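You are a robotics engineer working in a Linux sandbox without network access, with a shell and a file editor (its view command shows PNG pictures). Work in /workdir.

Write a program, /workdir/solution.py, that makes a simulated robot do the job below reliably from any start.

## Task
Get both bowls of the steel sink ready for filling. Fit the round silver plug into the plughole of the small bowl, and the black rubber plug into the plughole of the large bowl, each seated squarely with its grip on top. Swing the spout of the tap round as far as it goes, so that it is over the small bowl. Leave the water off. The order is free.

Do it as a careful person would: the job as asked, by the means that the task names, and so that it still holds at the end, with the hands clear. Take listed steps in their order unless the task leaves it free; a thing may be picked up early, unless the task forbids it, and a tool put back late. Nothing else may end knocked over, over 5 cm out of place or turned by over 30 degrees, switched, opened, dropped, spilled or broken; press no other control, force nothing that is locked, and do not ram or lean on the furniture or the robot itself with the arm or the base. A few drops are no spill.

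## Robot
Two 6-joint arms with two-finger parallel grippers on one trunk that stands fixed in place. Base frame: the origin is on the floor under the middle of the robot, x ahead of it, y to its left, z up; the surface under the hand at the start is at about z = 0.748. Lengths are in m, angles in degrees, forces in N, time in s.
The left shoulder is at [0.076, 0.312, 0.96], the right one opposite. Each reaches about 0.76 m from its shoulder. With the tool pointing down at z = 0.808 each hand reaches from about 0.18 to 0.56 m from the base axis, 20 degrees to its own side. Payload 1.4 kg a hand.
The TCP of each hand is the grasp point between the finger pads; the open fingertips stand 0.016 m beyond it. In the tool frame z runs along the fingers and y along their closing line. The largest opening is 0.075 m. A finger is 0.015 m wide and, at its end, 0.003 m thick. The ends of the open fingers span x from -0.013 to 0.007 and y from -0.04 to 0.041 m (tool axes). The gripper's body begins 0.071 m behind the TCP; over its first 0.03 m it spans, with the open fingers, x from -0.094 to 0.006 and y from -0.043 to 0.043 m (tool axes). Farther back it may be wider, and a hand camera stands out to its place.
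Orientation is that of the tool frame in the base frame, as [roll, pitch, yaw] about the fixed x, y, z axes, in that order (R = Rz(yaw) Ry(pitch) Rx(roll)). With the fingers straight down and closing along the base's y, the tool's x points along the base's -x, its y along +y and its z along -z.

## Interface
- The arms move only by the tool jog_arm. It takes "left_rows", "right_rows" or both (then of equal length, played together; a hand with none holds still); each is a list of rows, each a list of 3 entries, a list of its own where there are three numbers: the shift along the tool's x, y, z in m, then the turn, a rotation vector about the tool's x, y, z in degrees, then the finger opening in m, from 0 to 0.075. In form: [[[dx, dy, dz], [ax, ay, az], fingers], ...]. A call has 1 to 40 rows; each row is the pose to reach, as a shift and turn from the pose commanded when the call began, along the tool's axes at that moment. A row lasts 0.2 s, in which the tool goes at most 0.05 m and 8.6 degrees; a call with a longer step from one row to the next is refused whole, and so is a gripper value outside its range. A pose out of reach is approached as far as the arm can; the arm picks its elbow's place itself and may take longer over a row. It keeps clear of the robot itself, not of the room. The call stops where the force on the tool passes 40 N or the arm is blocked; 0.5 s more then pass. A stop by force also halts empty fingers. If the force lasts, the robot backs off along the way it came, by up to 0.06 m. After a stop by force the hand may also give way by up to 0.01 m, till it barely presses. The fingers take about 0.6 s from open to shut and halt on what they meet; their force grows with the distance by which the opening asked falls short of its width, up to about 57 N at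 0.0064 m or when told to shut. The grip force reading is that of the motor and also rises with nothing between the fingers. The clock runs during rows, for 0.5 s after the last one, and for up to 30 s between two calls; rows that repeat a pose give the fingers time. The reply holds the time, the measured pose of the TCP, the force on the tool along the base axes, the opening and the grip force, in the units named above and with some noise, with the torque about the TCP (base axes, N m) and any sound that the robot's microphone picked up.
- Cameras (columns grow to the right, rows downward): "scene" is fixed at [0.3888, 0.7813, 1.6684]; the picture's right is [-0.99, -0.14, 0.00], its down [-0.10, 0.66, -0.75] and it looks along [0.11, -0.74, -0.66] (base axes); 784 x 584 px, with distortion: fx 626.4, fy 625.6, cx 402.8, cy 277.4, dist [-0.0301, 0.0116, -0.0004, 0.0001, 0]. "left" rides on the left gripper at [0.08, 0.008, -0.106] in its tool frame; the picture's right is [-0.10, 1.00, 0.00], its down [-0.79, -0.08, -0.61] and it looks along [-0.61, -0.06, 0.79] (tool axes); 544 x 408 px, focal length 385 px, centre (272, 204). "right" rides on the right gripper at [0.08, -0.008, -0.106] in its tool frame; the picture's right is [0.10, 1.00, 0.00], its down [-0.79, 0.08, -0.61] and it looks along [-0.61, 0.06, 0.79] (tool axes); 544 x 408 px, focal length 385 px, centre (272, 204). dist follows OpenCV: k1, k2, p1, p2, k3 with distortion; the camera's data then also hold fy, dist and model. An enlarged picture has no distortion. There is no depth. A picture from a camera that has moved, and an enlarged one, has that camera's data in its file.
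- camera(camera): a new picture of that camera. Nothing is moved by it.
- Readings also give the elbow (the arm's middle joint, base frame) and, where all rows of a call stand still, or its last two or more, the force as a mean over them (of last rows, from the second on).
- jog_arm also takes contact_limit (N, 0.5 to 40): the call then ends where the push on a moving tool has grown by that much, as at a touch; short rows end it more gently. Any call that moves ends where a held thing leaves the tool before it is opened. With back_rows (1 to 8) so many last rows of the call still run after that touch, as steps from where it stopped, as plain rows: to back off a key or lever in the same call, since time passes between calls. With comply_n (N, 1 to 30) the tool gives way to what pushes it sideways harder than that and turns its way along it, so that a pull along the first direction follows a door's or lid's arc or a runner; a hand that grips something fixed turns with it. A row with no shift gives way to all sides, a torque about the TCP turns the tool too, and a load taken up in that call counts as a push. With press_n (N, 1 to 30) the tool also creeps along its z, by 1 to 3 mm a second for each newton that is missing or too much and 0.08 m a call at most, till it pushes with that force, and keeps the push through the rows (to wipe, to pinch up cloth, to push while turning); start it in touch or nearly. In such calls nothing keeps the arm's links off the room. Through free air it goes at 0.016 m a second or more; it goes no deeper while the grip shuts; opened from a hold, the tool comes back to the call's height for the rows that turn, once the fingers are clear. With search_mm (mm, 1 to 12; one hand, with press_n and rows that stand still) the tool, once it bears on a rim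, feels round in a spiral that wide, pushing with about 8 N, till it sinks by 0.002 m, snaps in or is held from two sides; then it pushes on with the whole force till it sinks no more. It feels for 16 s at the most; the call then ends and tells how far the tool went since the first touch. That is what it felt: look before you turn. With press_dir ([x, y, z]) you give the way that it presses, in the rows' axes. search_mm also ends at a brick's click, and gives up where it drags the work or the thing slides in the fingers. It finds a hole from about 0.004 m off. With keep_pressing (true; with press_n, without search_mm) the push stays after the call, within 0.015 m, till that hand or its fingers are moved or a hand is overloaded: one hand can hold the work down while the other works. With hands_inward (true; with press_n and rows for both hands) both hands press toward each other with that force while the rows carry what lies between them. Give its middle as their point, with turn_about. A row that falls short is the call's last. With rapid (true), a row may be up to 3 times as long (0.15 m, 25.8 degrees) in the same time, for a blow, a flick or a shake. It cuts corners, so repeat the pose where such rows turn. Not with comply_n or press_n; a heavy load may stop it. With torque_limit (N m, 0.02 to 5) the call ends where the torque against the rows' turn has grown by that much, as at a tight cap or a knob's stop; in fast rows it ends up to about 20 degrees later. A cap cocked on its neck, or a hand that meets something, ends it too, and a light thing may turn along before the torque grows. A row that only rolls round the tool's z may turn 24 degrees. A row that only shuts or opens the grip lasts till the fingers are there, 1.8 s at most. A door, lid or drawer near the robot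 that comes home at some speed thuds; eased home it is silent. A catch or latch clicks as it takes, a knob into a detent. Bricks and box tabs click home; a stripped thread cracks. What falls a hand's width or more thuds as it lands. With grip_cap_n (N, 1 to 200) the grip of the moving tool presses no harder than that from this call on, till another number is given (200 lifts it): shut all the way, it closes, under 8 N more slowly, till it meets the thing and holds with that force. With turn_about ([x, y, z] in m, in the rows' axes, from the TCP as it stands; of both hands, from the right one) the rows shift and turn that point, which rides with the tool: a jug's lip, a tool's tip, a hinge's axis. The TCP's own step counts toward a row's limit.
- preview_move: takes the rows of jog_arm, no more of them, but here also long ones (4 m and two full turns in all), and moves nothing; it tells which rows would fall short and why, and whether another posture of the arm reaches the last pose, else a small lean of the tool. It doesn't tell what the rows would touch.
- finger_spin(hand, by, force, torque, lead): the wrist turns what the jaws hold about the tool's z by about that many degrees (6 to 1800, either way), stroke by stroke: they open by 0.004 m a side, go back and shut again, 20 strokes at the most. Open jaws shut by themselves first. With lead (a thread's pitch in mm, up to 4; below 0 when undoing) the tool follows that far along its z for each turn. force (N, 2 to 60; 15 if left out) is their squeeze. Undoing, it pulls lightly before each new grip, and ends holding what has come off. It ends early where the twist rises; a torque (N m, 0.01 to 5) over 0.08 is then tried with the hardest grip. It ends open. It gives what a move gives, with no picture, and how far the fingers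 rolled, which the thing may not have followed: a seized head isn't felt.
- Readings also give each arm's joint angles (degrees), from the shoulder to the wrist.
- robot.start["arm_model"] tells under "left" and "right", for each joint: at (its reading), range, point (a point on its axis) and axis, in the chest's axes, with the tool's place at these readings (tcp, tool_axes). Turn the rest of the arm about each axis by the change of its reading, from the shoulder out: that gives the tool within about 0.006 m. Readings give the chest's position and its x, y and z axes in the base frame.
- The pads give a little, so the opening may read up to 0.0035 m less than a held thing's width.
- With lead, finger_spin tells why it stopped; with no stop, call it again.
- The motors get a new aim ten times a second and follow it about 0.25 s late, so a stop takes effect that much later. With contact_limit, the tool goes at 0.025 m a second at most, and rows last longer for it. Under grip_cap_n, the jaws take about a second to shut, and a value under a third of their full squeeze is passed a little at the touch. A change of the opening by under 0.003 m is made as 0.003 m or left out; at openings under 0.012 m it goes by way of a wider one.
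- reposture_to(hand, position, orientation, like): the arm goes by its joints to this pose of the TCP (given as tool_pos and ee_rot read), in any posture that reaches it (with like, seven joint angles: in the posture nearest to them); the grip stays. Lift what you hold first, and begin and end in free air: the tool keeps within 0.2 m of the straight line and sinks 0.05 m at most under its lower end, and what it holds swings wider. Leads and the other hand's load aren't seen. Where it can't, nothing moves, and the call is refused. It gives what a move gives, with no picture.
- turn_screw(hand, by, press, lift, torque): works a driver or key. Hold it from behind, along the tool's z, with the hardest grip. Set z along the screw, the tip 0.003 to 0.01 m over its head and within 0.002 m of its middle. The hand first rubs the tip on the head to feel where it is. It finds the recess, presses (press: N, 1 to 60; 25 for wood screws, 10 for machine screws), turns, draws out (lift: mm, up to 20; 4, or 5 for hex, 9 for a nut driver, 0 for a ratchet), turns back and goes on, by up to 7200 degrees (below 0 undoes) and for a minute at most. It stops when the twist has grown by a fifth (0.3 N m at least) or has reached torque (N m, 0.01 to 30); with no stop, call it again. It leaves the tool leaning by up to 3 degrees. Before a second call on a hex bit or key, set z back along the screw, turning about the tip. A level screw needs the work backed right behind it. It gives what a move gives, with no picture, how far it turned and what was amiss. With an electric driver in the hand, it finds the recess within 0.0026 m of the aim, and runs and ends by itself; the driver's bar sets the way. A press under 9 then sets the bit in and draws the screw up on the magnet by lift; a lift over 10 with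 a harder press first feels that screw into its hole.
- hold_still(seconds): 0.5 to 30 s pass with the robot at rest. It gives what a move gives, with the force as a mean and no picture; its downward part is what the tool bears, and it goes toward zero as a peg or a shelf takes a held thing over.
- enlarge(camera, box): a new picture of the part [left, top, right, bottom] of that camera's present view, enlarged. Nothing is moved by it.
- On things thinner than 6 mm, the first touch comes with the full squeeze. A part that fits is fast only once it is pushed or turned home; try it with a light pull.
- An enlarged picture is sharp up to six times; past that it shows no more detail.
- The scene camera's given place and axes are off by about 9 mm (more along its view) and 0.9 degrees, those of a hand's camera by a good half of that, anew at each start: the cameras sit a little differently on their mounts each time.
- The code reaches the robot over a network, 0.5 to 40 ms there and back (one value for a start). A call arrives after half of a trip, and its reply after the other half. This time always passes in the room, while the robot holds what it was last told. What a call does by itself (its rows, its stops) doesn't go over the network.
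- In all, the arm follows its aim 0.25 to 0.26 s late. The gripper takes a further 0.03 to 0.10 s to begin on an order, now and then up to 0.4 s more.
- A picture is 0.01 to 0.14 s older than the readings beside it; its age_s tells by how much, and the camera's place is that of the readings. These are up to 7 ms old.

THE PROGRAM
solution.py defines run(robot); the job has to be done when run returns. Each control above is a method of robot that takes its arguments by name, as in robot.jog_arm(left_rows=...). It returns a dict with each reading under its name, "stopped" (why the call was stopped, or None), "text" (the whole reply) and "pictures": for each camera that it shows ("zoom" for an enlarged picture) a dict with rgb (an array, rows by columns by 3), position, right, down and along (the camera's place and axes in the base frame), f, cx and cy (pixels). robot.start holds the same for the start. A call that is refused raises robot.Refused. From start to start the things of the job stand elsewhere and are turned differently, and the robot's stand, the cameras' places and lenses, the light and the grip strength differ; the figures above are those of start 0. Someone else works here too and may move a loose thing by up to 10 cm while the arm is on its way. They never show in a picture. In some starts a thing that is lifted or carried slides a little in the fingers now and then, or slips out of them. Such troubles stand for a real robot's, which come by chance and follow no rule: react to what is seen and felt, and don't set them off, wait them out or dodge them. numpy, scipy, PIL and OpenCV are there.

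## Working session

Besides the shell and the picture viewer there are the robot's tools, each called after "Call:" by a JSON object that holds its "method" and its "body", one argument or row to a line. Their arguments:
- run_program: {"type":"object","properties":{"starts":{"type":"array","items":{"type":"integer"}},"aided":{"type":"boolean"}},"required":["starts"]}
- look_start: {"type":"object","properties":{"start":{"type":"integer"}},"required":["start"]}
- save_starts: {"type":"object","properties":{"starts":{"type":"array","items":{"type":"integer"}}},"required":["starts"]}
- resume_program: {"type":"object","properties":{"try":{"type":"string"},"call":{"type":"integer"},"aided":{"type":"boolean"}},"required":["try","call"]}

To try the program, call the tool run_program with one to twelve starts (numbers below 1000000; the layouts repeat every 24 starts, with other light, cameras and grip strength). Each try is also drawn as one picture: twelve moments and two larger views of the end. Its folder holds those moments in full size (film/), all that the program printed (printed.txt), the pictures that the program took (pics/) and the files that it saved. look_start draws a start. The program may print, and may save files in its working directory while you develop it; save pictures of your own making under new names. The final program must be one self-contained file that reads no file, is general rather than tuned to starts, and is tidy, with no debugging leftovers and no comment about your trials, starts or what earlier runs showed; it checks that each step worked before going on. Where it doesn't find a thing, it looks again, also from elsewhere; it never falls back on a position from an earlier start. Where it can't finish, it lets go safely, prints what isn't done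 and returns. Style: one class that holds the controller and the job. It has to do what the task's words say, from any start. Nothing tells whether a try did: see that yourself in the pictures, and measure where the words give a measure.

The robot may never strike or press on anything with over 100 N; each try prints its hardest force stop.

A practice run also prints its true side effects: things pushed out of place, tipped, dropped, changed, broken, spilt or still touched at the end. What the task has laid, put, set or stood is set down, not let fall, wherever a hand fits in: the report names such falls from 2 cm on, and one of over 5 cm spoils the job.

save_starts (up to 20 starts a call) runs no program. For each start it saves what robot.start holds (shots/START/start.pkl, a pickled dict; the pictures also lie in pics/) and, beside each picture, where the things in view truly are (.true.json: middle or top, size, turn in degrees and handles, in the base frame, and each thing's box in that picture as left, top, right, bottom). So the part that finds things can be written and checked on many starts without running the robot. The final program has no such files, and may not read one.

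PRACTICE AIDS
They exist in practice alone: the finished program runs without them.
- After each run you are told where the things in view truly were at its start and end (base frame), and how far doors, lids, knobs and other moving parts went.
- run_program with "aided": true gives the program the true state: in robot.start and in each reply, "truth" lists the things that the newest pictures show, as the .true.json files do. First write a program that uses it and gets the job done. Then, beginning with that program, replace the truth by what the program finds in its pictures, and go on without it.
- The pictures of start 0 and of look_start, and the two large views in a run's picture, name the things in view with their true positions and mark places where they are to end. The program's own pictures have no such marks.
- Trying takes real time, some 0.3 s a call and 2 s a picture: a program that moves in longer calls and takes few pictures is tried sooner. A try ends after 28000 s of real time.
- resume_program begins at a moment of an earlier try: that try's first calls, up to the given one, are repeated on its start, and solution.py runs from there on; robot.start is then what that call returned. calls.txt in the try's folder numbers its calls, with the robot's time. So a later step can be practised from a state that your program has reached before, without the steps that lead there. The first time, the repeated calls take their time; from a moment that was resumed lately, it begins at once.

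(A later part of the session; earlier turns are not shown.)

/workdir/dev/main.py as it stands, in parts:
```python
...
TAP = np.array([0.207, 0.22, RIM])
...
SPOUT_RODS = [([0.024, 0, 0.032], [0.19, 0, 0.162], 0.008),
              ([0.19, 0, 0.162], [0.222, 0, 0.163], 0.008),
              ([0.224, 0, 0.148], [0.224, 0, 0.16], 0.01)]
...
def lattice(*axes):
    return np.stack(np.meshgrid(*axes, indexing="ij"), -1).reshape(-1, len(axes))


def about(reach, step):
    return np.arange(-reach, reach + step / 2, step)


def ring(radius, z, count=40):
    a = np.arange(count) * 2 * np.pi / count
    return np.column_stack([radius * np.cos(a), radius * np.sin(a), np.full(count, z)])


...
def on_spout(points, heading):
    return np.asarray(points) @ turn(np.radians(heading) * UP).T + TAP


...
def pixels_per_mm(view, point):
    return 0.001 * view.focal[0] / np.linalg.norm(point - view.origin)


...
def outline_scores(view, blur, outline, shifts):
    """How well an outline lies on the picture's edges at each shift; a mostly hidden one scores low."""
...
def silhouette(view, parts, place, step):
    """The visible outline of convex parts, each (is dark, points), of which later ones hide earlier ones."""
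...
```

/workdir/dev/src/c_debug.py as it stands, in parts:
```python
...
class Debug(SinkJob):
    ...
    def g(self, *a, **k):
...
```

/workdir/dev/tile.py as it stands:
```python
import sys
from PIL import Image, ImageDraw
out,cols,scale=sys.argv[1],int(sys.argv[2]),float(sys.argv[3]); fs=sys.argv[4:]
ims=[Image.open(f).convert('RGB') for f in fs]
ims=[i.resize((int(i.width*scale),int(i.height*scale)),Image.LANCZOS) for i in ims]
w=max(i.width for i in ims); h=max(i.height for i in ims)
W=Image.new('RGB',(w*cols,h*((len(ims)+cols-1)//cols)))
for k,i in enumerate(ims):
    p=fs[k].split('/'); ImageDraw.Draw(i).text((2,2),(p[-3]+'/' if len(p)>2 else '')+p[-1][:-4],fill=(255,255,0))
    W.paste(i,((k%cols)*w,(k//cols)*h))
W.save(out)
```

Call:
{"method": "run_program", "body": {
  "starts": [13,18,19,20,21,22,23,15]
}}

```text
start 13: the program ran to its end; ended at 367 s after 235 calls; force stops 0; side effects: none; picture: runs/014_start13/film.png
truly, at the start (base frame, m): plug middle [0.6, 0.32, 0.919], turned 163.0 degrees; small bowl plughole top [0.605, 0.1, 0.748], turned -90.0 degrees; large bowl plug middle [0.717, -0.352, 0.776], turned 108.0 degrees; large bowl plughole top [0.635, -0.305, 0.748], turned -90.0 degrees; tap spout middle [0.714, -0.143, 1.017], turned to 50.0 degrees (shut 0.0, open 115.0); dish liquid bottle middle [0.33, -0.655, 0.852], turned -100.0 degrees; garden spray bottle middle [0.146, -0.666, 0.918], turned -105.0 degrees; pot scraper middle [0.733, -0.184, 0.815], turned -90.0 degrees
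truly, at the end (base frame, m): plug middle [0.605, 0.101, 0.761], turned 127.0 degrees; small bowl plughole top [0.605, 0.1, 0.748], turned -90.0 degrees; large bowl plug middle [0.633, -0.307, 0.776], turned 143.0 degrees; large bowl plughole top [0.635, -0.305, 0.748], turned -90.0 degrees; tap spout middle [0.735, 0.006, 1.017], turned to 115.0 degrees (shut 0.0, open 115.0); garden spray bottle middle [0.146, -0.666, 0.918], turned -105.0 degrees; dish liquid bottle middle [0.33, -0.655, 0.852], turned -100.0 degrees
truly, parts that move: tap spout turns from 0 (shut) to 115 (open) degrees: 50 at the start, 50 to 115 on the way, 115 at the end; mixer tap lever turns from 0 (shut) to 28 (open) degrees: -0 at the start, -0 to -0 on the way, -0 at the end
silver plug: it is not to be seen
Done.
END [(np.True_, '[0.7,6.1,1.2]'), (np.True_, '[1.9,-5.1,-5.7]')] True 141.0 pics 64 t 367.1

start 18: the program ran to its end; ended at 240 s after 160 calls; force stops 0; side effects: none; picture: runs/014_start18/film.png
truly, at the start (base frame, m): plug middle [0.501, 0.371, 0.919], turned 117.0 degrees; small bowl plughole top [0.555, 0.1, 0.748], turned -90.0 degrees; large bowl plug middle [0.575, -0.269, 0.776], turned 169.0 degrees; large bowl plughole top [0.585, -0.305, 0.748], turned -90.0 degrees; tap spout middle [0.664, -0.143, 1.017], turned to 50.0 degrees (shut 0.0, open 115.0); pot scraper middle [0.683, -0.184, 0.815], turned -90.0 degrees; mixer tap lever middle [0.787, -0.094, 1.009], turned to -0.0 degrees (shut 0.0, open 28.0); dish liquid bottle middle [0.28, -0.655, 0.852], turned -100.0 degrees
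truly, at the end (base frame, m): plug middle [0.554, 0.1, 0.761], turned 84.0 degrees; small bowl plughole top [0.555, 0.1, 0.748], turned -90.0 degrees; large bowl plug middle [0.586, -0.306, 0.776], turned 169.0 degrees; large bowl plughole top [0.585, -0.305, 0.748], turned -90.0 degrees; tap spout middle [0.685, 0.006, 1.017], turned to 115.0 degrees (shut 0.0, open 115.0); garden spray trigger middle [0.065, -0.657, 1.018], turned to -0.0 degrees (shut 0.0, open 20.0); dish liquid bottle middle [0.28, -0.655, 0.852], turned -100.0 degrees; garden spray bottle middle [0.096, -0.666, 0.918], turned -105.0 degrees; lemon cleaner bottle middle [0.243, -0.796, 0.893], turned -10.0 degrees
truly, parts that move: tap spout turns from 0 (shut) to 115 (open) degrees: 50 at the start, 50 to 115 on the way, 115 at the end; mixer tap lever turns from 0 (shut) to 28 (open) degrees: -0 at the start, -0 to -0 on the way, -0 at the end; garden spray trigger turns from 0 (shut) to 20 (open) degrees: -0 at the start, -0 to -0 on the way, -0 at the end
Done.
END [(np.True_, '[0.1,-2.0,-3.7]'), (np.True_, '[2.9,5.5,-8.0]')] True 139.0 pics 45 t 240.0

start 19: the program ran to its end; ended at 225 s after 145 calls; force stops 0; side effects: none; picture: runs/014_start19/film.png
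truly, at the start (base frame, m): plug middle [0.531, 0.299, 0.919], turned 24.0 degrees; small bowl plughole top [0.555, 0.1, 0.748], turned -90.0 degrees; large bowl plug middle [0.698, -0.295, 0.776], turned -148.0 degrees; large bowl plughole top [0.585, -0.305, 0.748], turned -90.0 degrees; tap spout middle [0.664, -0.143, 1.017], turned to 50.0 degrees (shut 0.0, open 115.0); pot scraper middle [0.683, -0.184, 0.815], turned -90.0 degrees; mixer tap lever middle [0.787, -0.094, 1.009], turned to -0.0 degrees (shut 0.0, open 28.0); dish liquid bottle middle [0.28, -0.655, 0.852], turned -100.0 degrees
truly, at the end (base frame, m): plug middle [0.551, 0.104, 0.761], turned -3.0 degrees; small bowl plughole top [0.555, 0.1, 0.748], turned -90.0 degrees; large bowl plug middle [0.584, -0.305, 0.776], turned -178.0 degrees; large bowl plughole top [0.585, -0.305, 0.748], turned -90.0 degrees; tap spout middle [0.685, 0.006, 1.017], turned to 115.0 degrees (shut 0.0, open 115.0); garden spray trigger middle [0.065, -0.657, 1.018], turned to -0.0 degrees (shut 0.0, open 20.0); dish liquid bottle middle [0.28, -0.655, 0.852], turned -100.0 degrees; garden spray bottle middle [0.096, -0.666, 0.918], turned -105.0 degrees; lemon cleaner bottle middle [0.243, -0.796, 0.893], turned -10.0 degrees
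truly, parts that move: tap spout turns from 0 (shut) to 115 (open) degrees: 50 at the start, 50 to 115 on the way, 115 at the end; mixer tap lever turns from 0 (shut) to 28 (open) degrees: -0 at the start, -0 to -0 on the way, -0 at the end; garden spray trigger turns from 0 (shut) to 20 (open) degrees: -0 at the start, -0 to -0 on the way, -0 at the end
Done.
END [(np.True_, '[-9.4,4.9,-2.6]'), (np.True_, '[5.0,7.0,1.9]')] True 137.0 pics 37 t 224.6

start 20: the program ran to its end; ended at 258 s after 163 calls; force stops 0; side effects: none; picture: runs/014_start20/film.png
truly, at the start (base frame, m): plug middle [0.473, 0.385, 0.919], turned -61.0 degrees; small bowl plughole top [0.555, 0.1, 0.748], turned -90.0 degrees; large bowl plug middle [0.699, -0.369, 0.776], turned -28.0 degrees; large bowl plughole top [0.585, -0.305, 0.748], turned -90.0 degrees; tap spout middle [0.664, -0.143, 1.017], turned to 50.0 degrees (shut 0.0, open 115.0); pot scraper middle [0.683, -0.184, 0.815], turned -90.0 degrees; mixer tap lever middle [0.787, -0.094, 1.009], turned to -0.0 degrees (shut 0.0, open 28.0); dish liquid bottle middle [0.28, -0.655, 0.852], turned -100.0 degrees
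truly, at the end (base frame, m): plug middle [0.554, 0.103, 0.761], turned -110.0 degrees; small bowl plughole top [0.555, 0.1, 0.748], turned -90.0 degrees; large bowl plug middle [0.585, -0.306, 0.776], turned -53.0 degrees; large bowl plughole top [0.585, -0.305, 0.748], turned -90.0 degrees; tap spout middle [0.685, 0.006, 1.017], turned to 115.0 degrees (shut 0.0, open 115.0); garden spray trigger middle [0.065, -0.657, 1.018], turned to -0.0 degrees (shut 0.0, open 20.0); dish liquid bottle middle [0.28, -0.655, 0.852], turned -100.0 degrees; garden spray bottle middle [0.096, -0.666, 0.918], turned -105.0 degrees; lemon cleaner bottle middle [0.243, -0.796, 0.893], turned -10.0 degrees
truly, parts that move: tap spout turns from 0 (shut) to 115 (open) degrees: 50 at the start, 50 to 115 on the way, 115 at the end; mixer tap lever turns from 0 (shut) to 28 (open) degrees: -0 at the start, -0 to -0 on the way, -0 at the end; garden spray trigger turns from 0 (shut) to 20 (open) degrees: -0 at the start, -0 to -0 on the way, -0 at the end
Done.
END [(np.True_, '[-0.2,3.5,-4.1]'), (np.True_, '[-0.7,4.0,2.3]')] True 137.0 pics 41 t 258.1

start 21: the program ran to its end; ended at 926 s after 651 calls; force stops 0; side effects: none; picture: runs/014_start21/film.png
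truly, at the start (base frame, m): plug middle [0.558, 0.295, 0.919], turned 174.0 degrees; small bowl plughole top [0.555, 0.1, 0.748], turned -90.0 degrees; large bowl plug middle [0.57, -0.272, 0.776], turned -100.0 degrees; large bowl plughole top [0.585, -0.305, 0.748], turned -90.0 degrees; tap spout middle [0.664, -0.143, 1.017], turned to 50.0 degrees (shut 0.0, open 115.0); pot scraper middle [0.683, -0.184, 0.815], turned -90.0 degrees; mixer tap lever middle [0.787, -0.094, 1.009], turned to -0.0 degrees (shut 0.0, open 28.0); dish liquid bottle middle [0.28, -0.655, 0.852], turned -100.0 degrees
truly, at the end (base frame, m): plug middle [0.553, 0.101, 0.761], turned 134.0 degrees; small bowl plughole top [0.555, 0.1, 0.748], turned -90.0 degrees; large bowl plug middle [0.583, -0.303, 0.776], turned -113.0 degrees; large bowl plughole top [0.585, -0.305, 0.748], turned -90.0 degrees; tap spout middle [0.685, 0.006, 1.017], turned to 115.0 degrees (shut 0.0, open 115.0); dish liquid bottle middle [0.28, -0.655, 0.852], turned -100.0 degrees; garden spray bottle middle [0.096, -0.666, 0.918], turned -105.0 degrees
truly, parts that move: tap spout turns from 0 (shut) to 115 (open) degrees: 50 at the start, 50 to 115 on the way, 115 at the end; mixer tap lever turns from 0 (shut) to 28 (open) degrees: -0 at the start, -0 to -0 on the way, -0 at the end; garden spray trigger turns from 0 (shut) to 20 (open) degrees: -0 at the start, -0 to -0 on the way, -0 at the end
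spout: it is not to be seen
Not done: the spout is not at its stop over the small bowl
END [(np.True_, '[-4.6,2.6,-6.4]'), (np.True_, '[-3.9,6.6,-12.6]')] False 227.0 pics 96 t 925.6

start 22: the program ran to its end; ended at 311 s after 236 calls; force stops 0; side effects: none; picture: runs/014_start22/film.png
truly, at the start (base frame, m): plug middle [0.51, 0.467, 0.919], turned 37.0 degrees; small bowl plughole top [0.605, 0.1, 0.748], turned -90.0 degrees; large bowl plug middle [0.669, -0.328, 0.776], turned -112.0 degrees; large bowl plughole top [0.635, -0.305, 0.748], turned -90.0 degrees; tap spout middle [0.714, -0.143, 1.017], turned to 50.0 degrees (shut 0.0, open 115.0); dish liquid bottle middle [0.33, -0.655, 0.852], turned -100.0 degrees; garden spray bottle middle [0.146, -0.666, 0.918], turned -105.0 degrees; pot scraper middle [0.733, -0.184, 0.815], turned -90.0 degrees
truly, at the end (base frame, m): plug middle [0.604, 0.1, 0.761], turned -19.0 degrees; small bowl plughole top [0.605, 0.1, 0.748], turned -90.0 degrees; large bowl plug middle [0.637, -0.306, 0.776], turned -130.0 degrees; large bowl plughole top [0.635, -0.305, 0.748], turned -90.0 degrees; tap spout middle [0.73, -0.001, 1.017], turned to 111.5 degrees (shut 0.0, open 115.0); garden spray trigger middle [0.115, -0.657, 1.018], turned to -0.0 degrees (shut 0.0, open 20.0); garden spray bottle middle [0.146, -0.666, 0.918], turned -105.0 degrees; dish liquid bottle middle [0.33, -0.655, 0.852], turned -100.0 degrees; lemon cleaner bottle middle [0.293, -0.796, 0.893], turned -10.0 degrees
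truly, parts that move: tap spout turns from 0 (shut) to 115 (open) degrees: 50 at the start, 50 to 111.5 on the way, 111.5 at the end; garden spray trigger turns from 0 (shut) to 20 (open) degrees: -0 at the start, -0 to -0 on the way, -0 at the end; mixer tap lever turns from 0 (shut) to 28 (open) degrees: -0 at the start, -0 to -0 on the way, -0 at the end
spout: it is not to be seen
spout: it is not to be seen
spout: it is not to be seen
spout: it is not to be seen
spout: it is not to be seen
spout: it is not to be seen
spout: it is not to be seen
spout: it is not to be seen
spout: it is not to be seen
spout: it is not to be seen
spout: it is not to be seen
spout: it is not to be seen
Not done: the spout is not at its stop over the small bowl
END [(np.True_, '[-2.6,0.7,-0.4]'), (np.True_, '[-0.3,-9.4,-11.6]')] False 141.5 pics 96 t 311.2

start 23: the program ran to its end; ended at 226 s after 144 calls; force stops 0; side effects: none; picture: runs/014_start23/film.png
truly, at the start (base frame, m): plug middle [0.575, 0.284, 0.919], turned -134.0 degrees; small bowl plughole top [0.555, 0.05, 0.748], turned -90.0 degrees; large bowl plug middle [0.625, -0.38, 0.776], turned 134.0 degrees; large bowl plughole top [0.585, -0.355, 0.748], turned -90.0 degrees; tap spout middle [0.664, -0.193, 1.017], turned to 50.0 degrees (shut 0.0, open 115.0); pot scraper middle [0.683, -0.234, 0.815], turned -90.0 degrees; mixer tap lever middle [0.787, -0.144, 1.009], turned to -0.0 degrees (shut 0.0, open 28.0)
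truly, at the end (base frame, m): plug middle [0.553, 0.053, 0.761], turned -176.0 degrees; small bowl plughole top [0.555, 0.05, 0.748], turned -90.0 degrees; large bowl plug middle [0.585, -0.354, 0.776], turned 116.0 degrees; large bowl plughole top [0.585, -0.355, 0.748], turned -90.0 degrees; tap spout middle [0.685, -0.044, 1.017], turned to 115.0 degrees (shut 0.0, open 115.0)
truly, parts that move: tap spout turns from 0 (shut) to 115 (open) degrees: 50 at the start, 50 to 115 on the way, 115 at the end; mixer tap lever turns from 0 (shut) to 28 (open) degrees: -0 at the start, -0 to -0 on the way, -0 at the end
Done.
END [(np.True_, '[-5.1,9.7,3.1]'), (np.True_, '[1.4,1.4,-1.9]')] True 140.0 pics 37 t 226.3

start 15: the program ran to its end; ended at 218 s after 136 calls; force stops 0; side effects: none; picture: runs/014_start15/film.png
truly, at the start (base frame, m): plug middle [0.512, 0.318, 0.919], turned 82.0 degrees; small bowl plughole top [0.555, 0.1, 0.748], turned -90.0 degrees; large bowl plug middle [0.651, -0.392, 0.776], turned -28.0 degrees; large bowl plughole top [0.585, -0.305, 0.748], turned -90.0 degrees; tap spout middle [0.664, -0.143, 1.017], turned to 50.0 degrees (shut 0.0, open 115.0); pot scraper middle [0.683, -0.184, 0.815], turned -90.0 degrees; mixer tap lever middle [0.787, -0.094, 1.009], turned to -0.0 degrees (shut 0.0, open 28.0); dish liquid bottle middle [0.28, -0.655, 0.852], turned -100.0 degrees
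truly, at the end (base frame, m): plug middle [0.552, 0.099, 0.761], turned 47.0 degrees; small bowl plughole top [0.555, 0.1, 0.748], turned -90.0 degrees; large bowl plug middle [0.583, -0.304, 0.776], turned 0.0 degrees; large bowl plughole top [0.585, -0.305, 0.748], turned -90.0 degrees; tap spout middle [0.685, 0.006, 1.017], turned to 115.0 degrees (shut 0.0, open 115.0); garden spray trigger middle [0.065, -0.657, 1.018], turned to -0.0 degrees (shut 0.0, open 20.0); dish liquid bottle middle [0.28, -0.655, 0.852], turned -100.0 degrees; garden spray bottle middle [0.096, -0.666, 0.918], turned -105.0 degrees; lemon cleaner bottle middle [0.243, -0.796, 0.893], turned -10.0 degrees
truly, parts that move: tap spout turns from 0 (shut) to 115 (open) degrees: 50 at the start, 50 to 115 on the way, 115 at the end; mixer tap lever turns from 0 (shut) to 28 (open) degrees: -0 at the start, -0 to -0 on the way, -0 at the end; garden spray trigger turns from 0 (shut) to 20 (open) degrees: -0 at the start, -0 to -0 on the way, -0 at the end
Done.
END [(np.True_, '[-5.1,-2.4,-4.3]'), (np.True_, '[-2.9,3.7,-4.6]')] True 138.0 pics 34 t 217.7
```

```bash
cd /workdir/runs; for d in 01[234]_*; do echo -n "$d: "; grep -E "#.* spout" $d/debug.txt | awk '{printf "%s:%s/%s ", $1,$3,$4}' | cut -c1-230; echo; done; grep -v jog 014_start13/debug.txt | grep -v origin | cut -c1-120 | grep -B42 -m1 '!!'
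```

```text
012_start10: #1:203.0/0.63 #29:202.0/0.64 #30:144.0/0.62 #31:144.0/0.62 #32:139.0/0.61 #35:140.0/0.63 

012_start11: #1:204.0/0.62 #58:204.0/0.63 #59:139.0/0.62 #60:139.0/0.63 #61:140.0/0.57 #64:137.0/0.56 

012_start4: #1:205.0/0.58 #27:227.0/0.61 #28:168.0/0.66 #29:168.0/0.66 #30:141.0/0.58 #33:141.0/0.59 

012_start5: #1:205.0/0.63 #27:205.0/0.66 #28:142.0/0.62 #31:142.0/0.62 

012_start6: #1:202.0/0.68 #26:204.0/0.66 #27:138.0/0.60 #28:138.0/0.60 #29:138.0/0.60 #32:138.0/0.61 

012_start7: #1:203.0/0.63 #26:204.0/0.66 #27:138.0/0.64 #30:138.0/0.63 

012_start8: #1:205.0/0.64 #26:205.0/0.64 #27:138.0/0.63 #30:138.0/0.63 

012_start9: #1:204.0/0.65 #24:207.0/0.64 #25:141.0/0.57 #26:140.0/0.57 #27:139.0/0.53 #30:139.0/0.52 

013_start11: #1:204.0/0.62 #17:204.0/0.61 #18:139.0/0.65 #19:139.0/0.65 #20:140.0/0.56 #40:140.0/0.56 

013_start12: #1:203.0/0.62 #22:203.0/0.63 #23:156.0/0.63 #24:157.0/0.63 #25:140.0/0.61 #38:140.0/0.62 

013_start13: #1:205.0/0.54 #47:205.0/0.51 #48:146.0/0.71 #49:146.0/0.71 #50:141.0/0.67 #60:141.0/0.66 #100:141.0/0.66 #139:141.0/0.66 

013_start14: #1:205.0/0.61 #18:203.0/0.61 #19:140.0/0.60 #20:140.0/0.61 #21:140.0/0.61 #40:140.0/0.62 

013_start16: #1:204.0/0.66 #31:204.0/0.66 #32:137.0/0.59 #56:137.0/0.58 

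013_start17: #1:200.0/0.58 #28:202.0/0.59 #29:141.0/0.67 #43:141.0/0.68 

014_start13: #1:205.0/0.54 #42:205.0/0.54 #43:147.0/0.70 #44:147.0/0.70 #45:141.0/0.66 #64:141.0/0.67 

014_start15: #1:204.0/0.65 #19:205.0/0.64 #20:138.0/0.61 #34:138.0/0.60 

014_start18: #1:203.0/0.67 #20:203.0/0.66 #21:139.0/0.65 #45:139.0/0.65 

014_start19: #1:204.0/0.63 #17:202.0/0.60 #18:137.0/0.56 #37:137.0/0.56 

014_start20: #1:205.0/0.66 #18:204.0/0.65 #19:230.0/0.47 #20:138.0/0.46 #21:137.0/0.47 #41:137.0/0.46 

014_start21: #1:207.0/0.65 #25:207.0/0.60 #26:228.0/0.44 #27:227.0/0.45 #28:128.0/0.00 #29:227.0/0.47 #30:239.0/0.04 #31:227.0/0.44 #32:228.0/0.44 #33:128.0/0.00 #34:228.0/0.47 #35:214.0/0.03 #36:226.0/0.45 #37:228.0/0.45 #38:226.0/0.46 #39:12

014_start22: #1:203.0/0.67 #19:203.0/0.66 #20:141.0/0.43 #21:141.0/0.43 #22:128.0/0.00 #23:140.0/0.42 #24:200.0/0.17 #25:141.0/0.43 #26:141.0/0.42 #27:128.0/0.00 #28:141.0/0.42 #29:201.0/0.20 #30:141.0/0.43 #31:141.0/0.42 #32:128.0/0.00 #33:14

014_start23: #1:207.0/0.55 #22:203.0/0.61 #23:140.0/0.63 #37:140.0/0.65 

  travel left [-178.0,425.8,245.0][-18.3,16.6,0.0]
sight_plughole silver plug
   #5 hole ('[-14.1,1.4,4.1]', '[-0.4,-0.5,1.6]')
park left
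  travel left [-367.3,685.6,299.3][20.0,25.0,0.0]
park right
fit_plug silver plug
pick_up silver plug
locate_plug silver plug
  travel left [-169.6,418.3,245.0][-19.5,15.4,0.0]
sight_plug silver plug  0.16
   #6 plug [-46.4,411.0,9.7] tilt [3.1,-5.1] score 0.36
park left
  travel left [-367.3,685.6,299.3][20.0,25.0,0.0]
   #7 plug [-24.1,407.5,5.7] tilt [9.1,-2.9] score 0.56
  travel left [-165.8,429.3,245.0][-18.3,15.1,0.0]
sight_plug silver plug  0.16
   #8 plug [-45.7,405.7,14.5] tilt [-6.3,2.4] score 0.45
  travel left [-169.8,423.0,245.0][-19.1,14.9,0.0]
sight_plug silver plug  0.16
   #9 plug [-34.4,411.6,-6.2] tilt [0.7,-5.0] score 0.37
  travel left [-215.0,644.7,293.0][4.8,14.8,0.0]
sight_plug silver plug  0.16
   #10 plug [-49.9,632.9,161.8] tilt [2.5,-2.3] score 0.53
  travel left [-214.3,776.2,295.7][18.9,17.8,0.0]
sight_plug silver plug  0.16
   #11 plug [-50.3,704.3,162.6] tilt [-2.6,-0.5] score 0.34
  travel left [-134.1,644.4,298.6][4.4,23.1,0.0]
sight_plug silver plug  0.16
   #12 plug [-36.9,628.5,154.3] tilt [-2.2,-1.0] score 0.55
  travel left [-145.0,765.2,303.4][16.3,27.1,0.0]
sight_plug silver plug  0.16
   #13 plug [127.8,673.1,164.6] tilt [1.3,-0.6] score 0.37
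  travel left [-128.7,431.6,244.9][-16.7,22.2,0.0]
sight_plug silver plug  0.16
   #14 plug [-36.3,403.0,4.6] tilt [-5.4,0.9] score 0.31
  travel left [-159.0,479.2,245.0][-13.0,13.2,0.0]
sight_plug silver plug  0.16
   #15 plug [-48.3,414.6,19.6] tilt [-4.8,4.2] score 0.51
  travel left [-183.3,371.4,244.9][-24.3,17.4,0.0]
sight_plug silver plug  0.16
   #16 plug [-42.2,408.4,13.5] tilt [-7.5,4.2] score 0.42
!! locate_plug it is not to be seen
```

```bash
cd /workdir/runs; python ../dev/tile.py /tmp/t.png 2 1 014_start21/dbg_026.jpg 014_start22/dbg_020.jpg 014_start20/dbg_019.jpg 012_start4/dbg_027.jpg; python ../dev/tile.py /tmp/t2.png 3 1 014_start13/dbg_0{10,12,15}.jpg 014_start22/dbg_0{22,24}.jpg 014_start13/dbg_008.jpg
```

```text
(no output)
```

View /tmp/t.png

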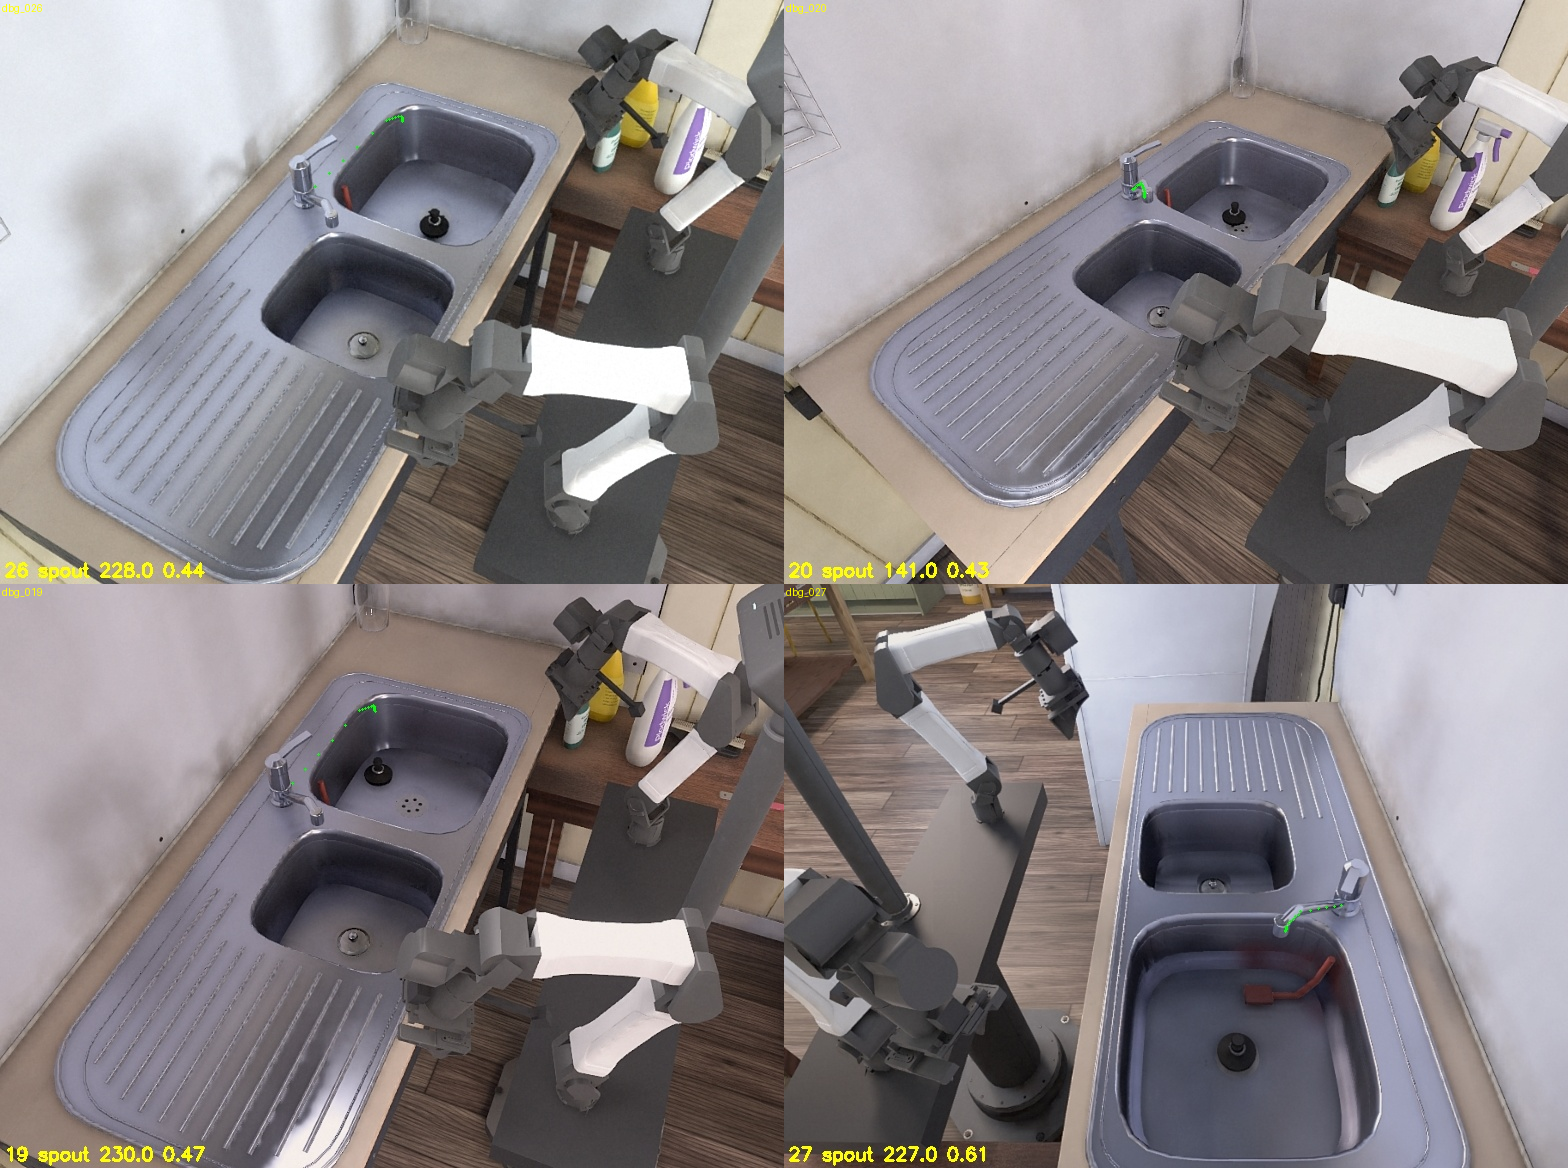

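View /tmp/t2.png

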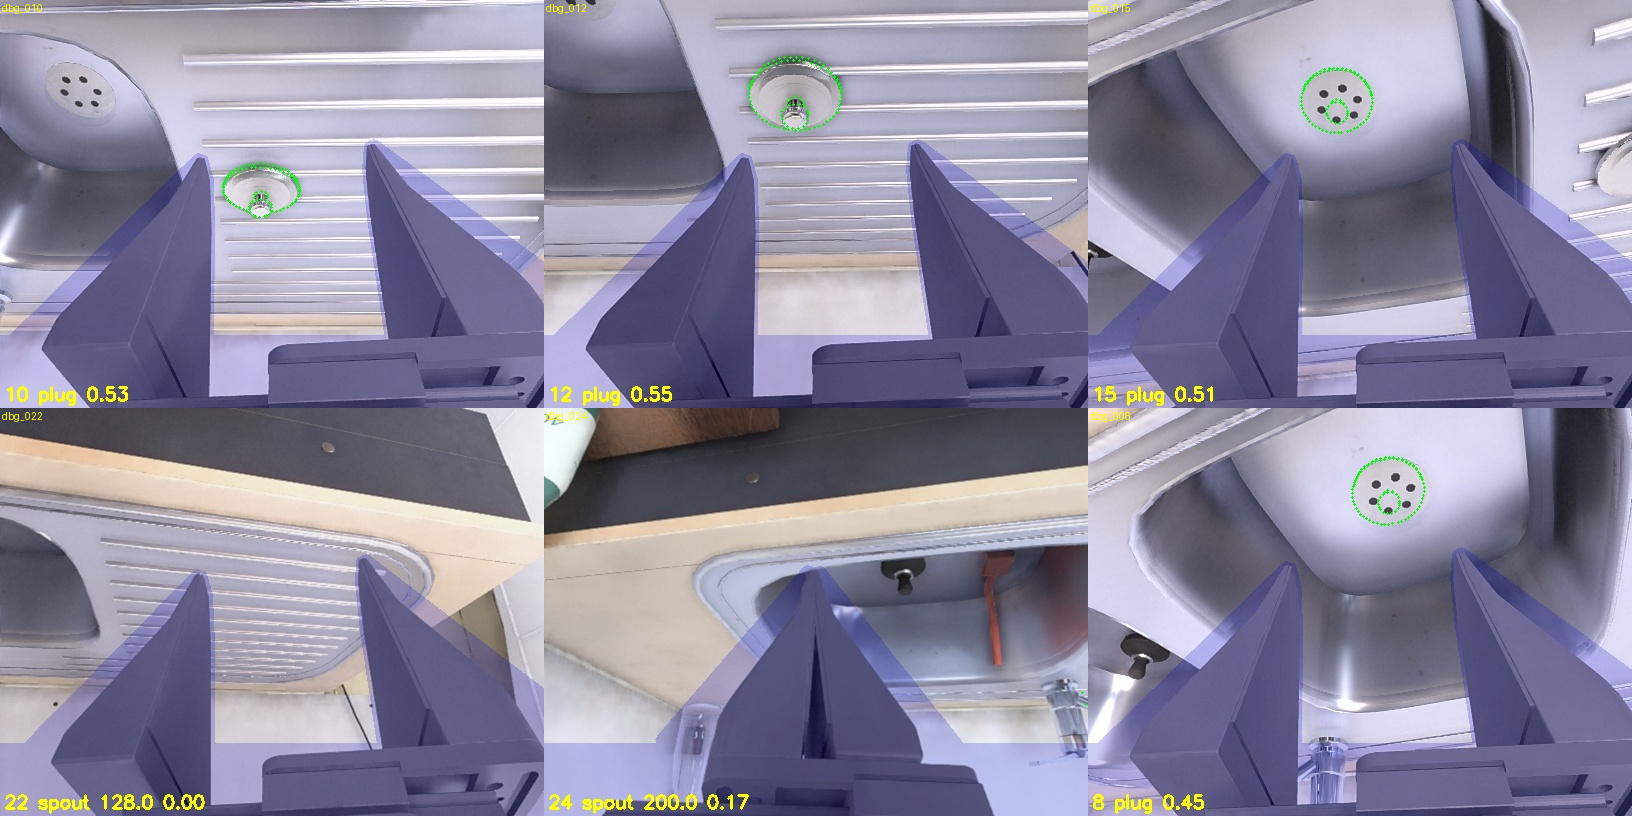

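```bash
cd /workdir/dev; cat > t_sp.py <<'EOF'
import main as M; from main import *; from views import *
import sys
def profile(view, headings):
    ball = np.vstack([ring(np.cos(a), np.sin(a), 16) for a in np.radians(about(80, 20))])
    parts = [(False, np.vstack([radius * ball + a, radius * ball + b])) for a, b, radius in SPOUT_RODS]
    scores = []
    for heading in headings:
        points, tangents, dark = silhouette(view, parts, lambda p: on_spout(p, heading), 0.002)
        thin = (points[:, 0] > 0.17) | (np.arange(len(points)) % 4 == 0)
        outline = on_spout(points[thin], heading), on_spout(tangents[thin], heading) - TAP, dark[thin]
        scores.append(outline_scores(view, pixels_per_mm(view, TAP), outline, lattice(about(0.005, 0.00125), about(0.005, 0.00125), [0]) @ view.axes.T).max())
    return np.array(scores)
H=np.arange(128.,250,2)
for d in sorted(glob.glob('../runs/01[34]_*')):
    L=re.findall(r'#(\d+) spout (\S+) (\S+)',open(d+'/debug.txt').read()); out=[]
    for (n,h,s),true in ((L[0],204),(L[2],None)):
        v=lv(f'{d}/view_{int(n):03d}.pkl'); p=profile(v,H); true=true or (float(h) if float(h)<200 else 138)
        near=np.abs(H-true)<=12; f=np.where(near,-1,p); g=np.where(H<216,f,-1)
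        out.append(f'true {H[near][p[near].argmax()]:.0f} {p[near].max():.2f} false {H[f.argmax()]:.0f} {f.max():.2f} / {H[g.argmax()]:.0f} {g.max():.2f}')
    print(d[8:],' | '.join(out))
EOF
python t_sp.py
```

```text
013_start11 true 204 0.61 false 230 0.24 / 168 0.24 | true 140 0.62 false 168 0.27 / 168 0.27
013_start12 true 204 0.63 false 218 0.34 / 134 0.20 | true 156 0.63 false 142 0.36 / 142 0.36
013_start13 true 204 0.52 false 218 0.36 / 168 0.21 | true 146 0.71 false 216 0.33 / 214 0.23
013_start14 true 204 0.60 false 142 0.40 / 142 0.40 | true 140 0.60 false 244 0.31 / 204 0.25
013_start16 true 204 0.66 false 246 0.21 / 190 0.19 | true 136 0.59 false 248 0.19 / 154 0.14
013_start17 true 202 0.59 false 190 0.24 / 190 0.24 | true 140 0.68 false 206 0.38 / 206 0.38
014_start13 true 204 0.52 false 218 0.36 / 168 0.21 | true 146 0.70 false 216 0.35 / 214 0.27
014_start15 true 204 0.64 false 218 0.21 / 178 0.20 | true 140 0.60 false 166 0.23 / 166 0.23
014_start18 true 202 0.68 false 190 0.32 / 190 0.32 | true 138 0.65 false 160 0.28 / 160 0.28
014_start19 true 206 0.62 false 240 0.36 / 190 0.28 | true 136 0.53 false 240 0.35 / 208 0.26
014_start20 true 204 0.66 false 232 0.45 / 182 0.28 | true 138 0.47 false 230 0.47 / 184 0.31
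014_start21 true 206 0.63 false 230 0.41 / 190 0.26 | true 138 0.39 false 228 0.44 / 202 0.25
014_start22 true 202 0.66 false 230 0.35 / 190 0.34 | true 144 0.42 false 230 0.29 / 196 0.28
014_start23 true 206 0.53 false 218 0.28 / 134 0.24 | true 140 0.63 false 200 0.22 / 200 0.22
```

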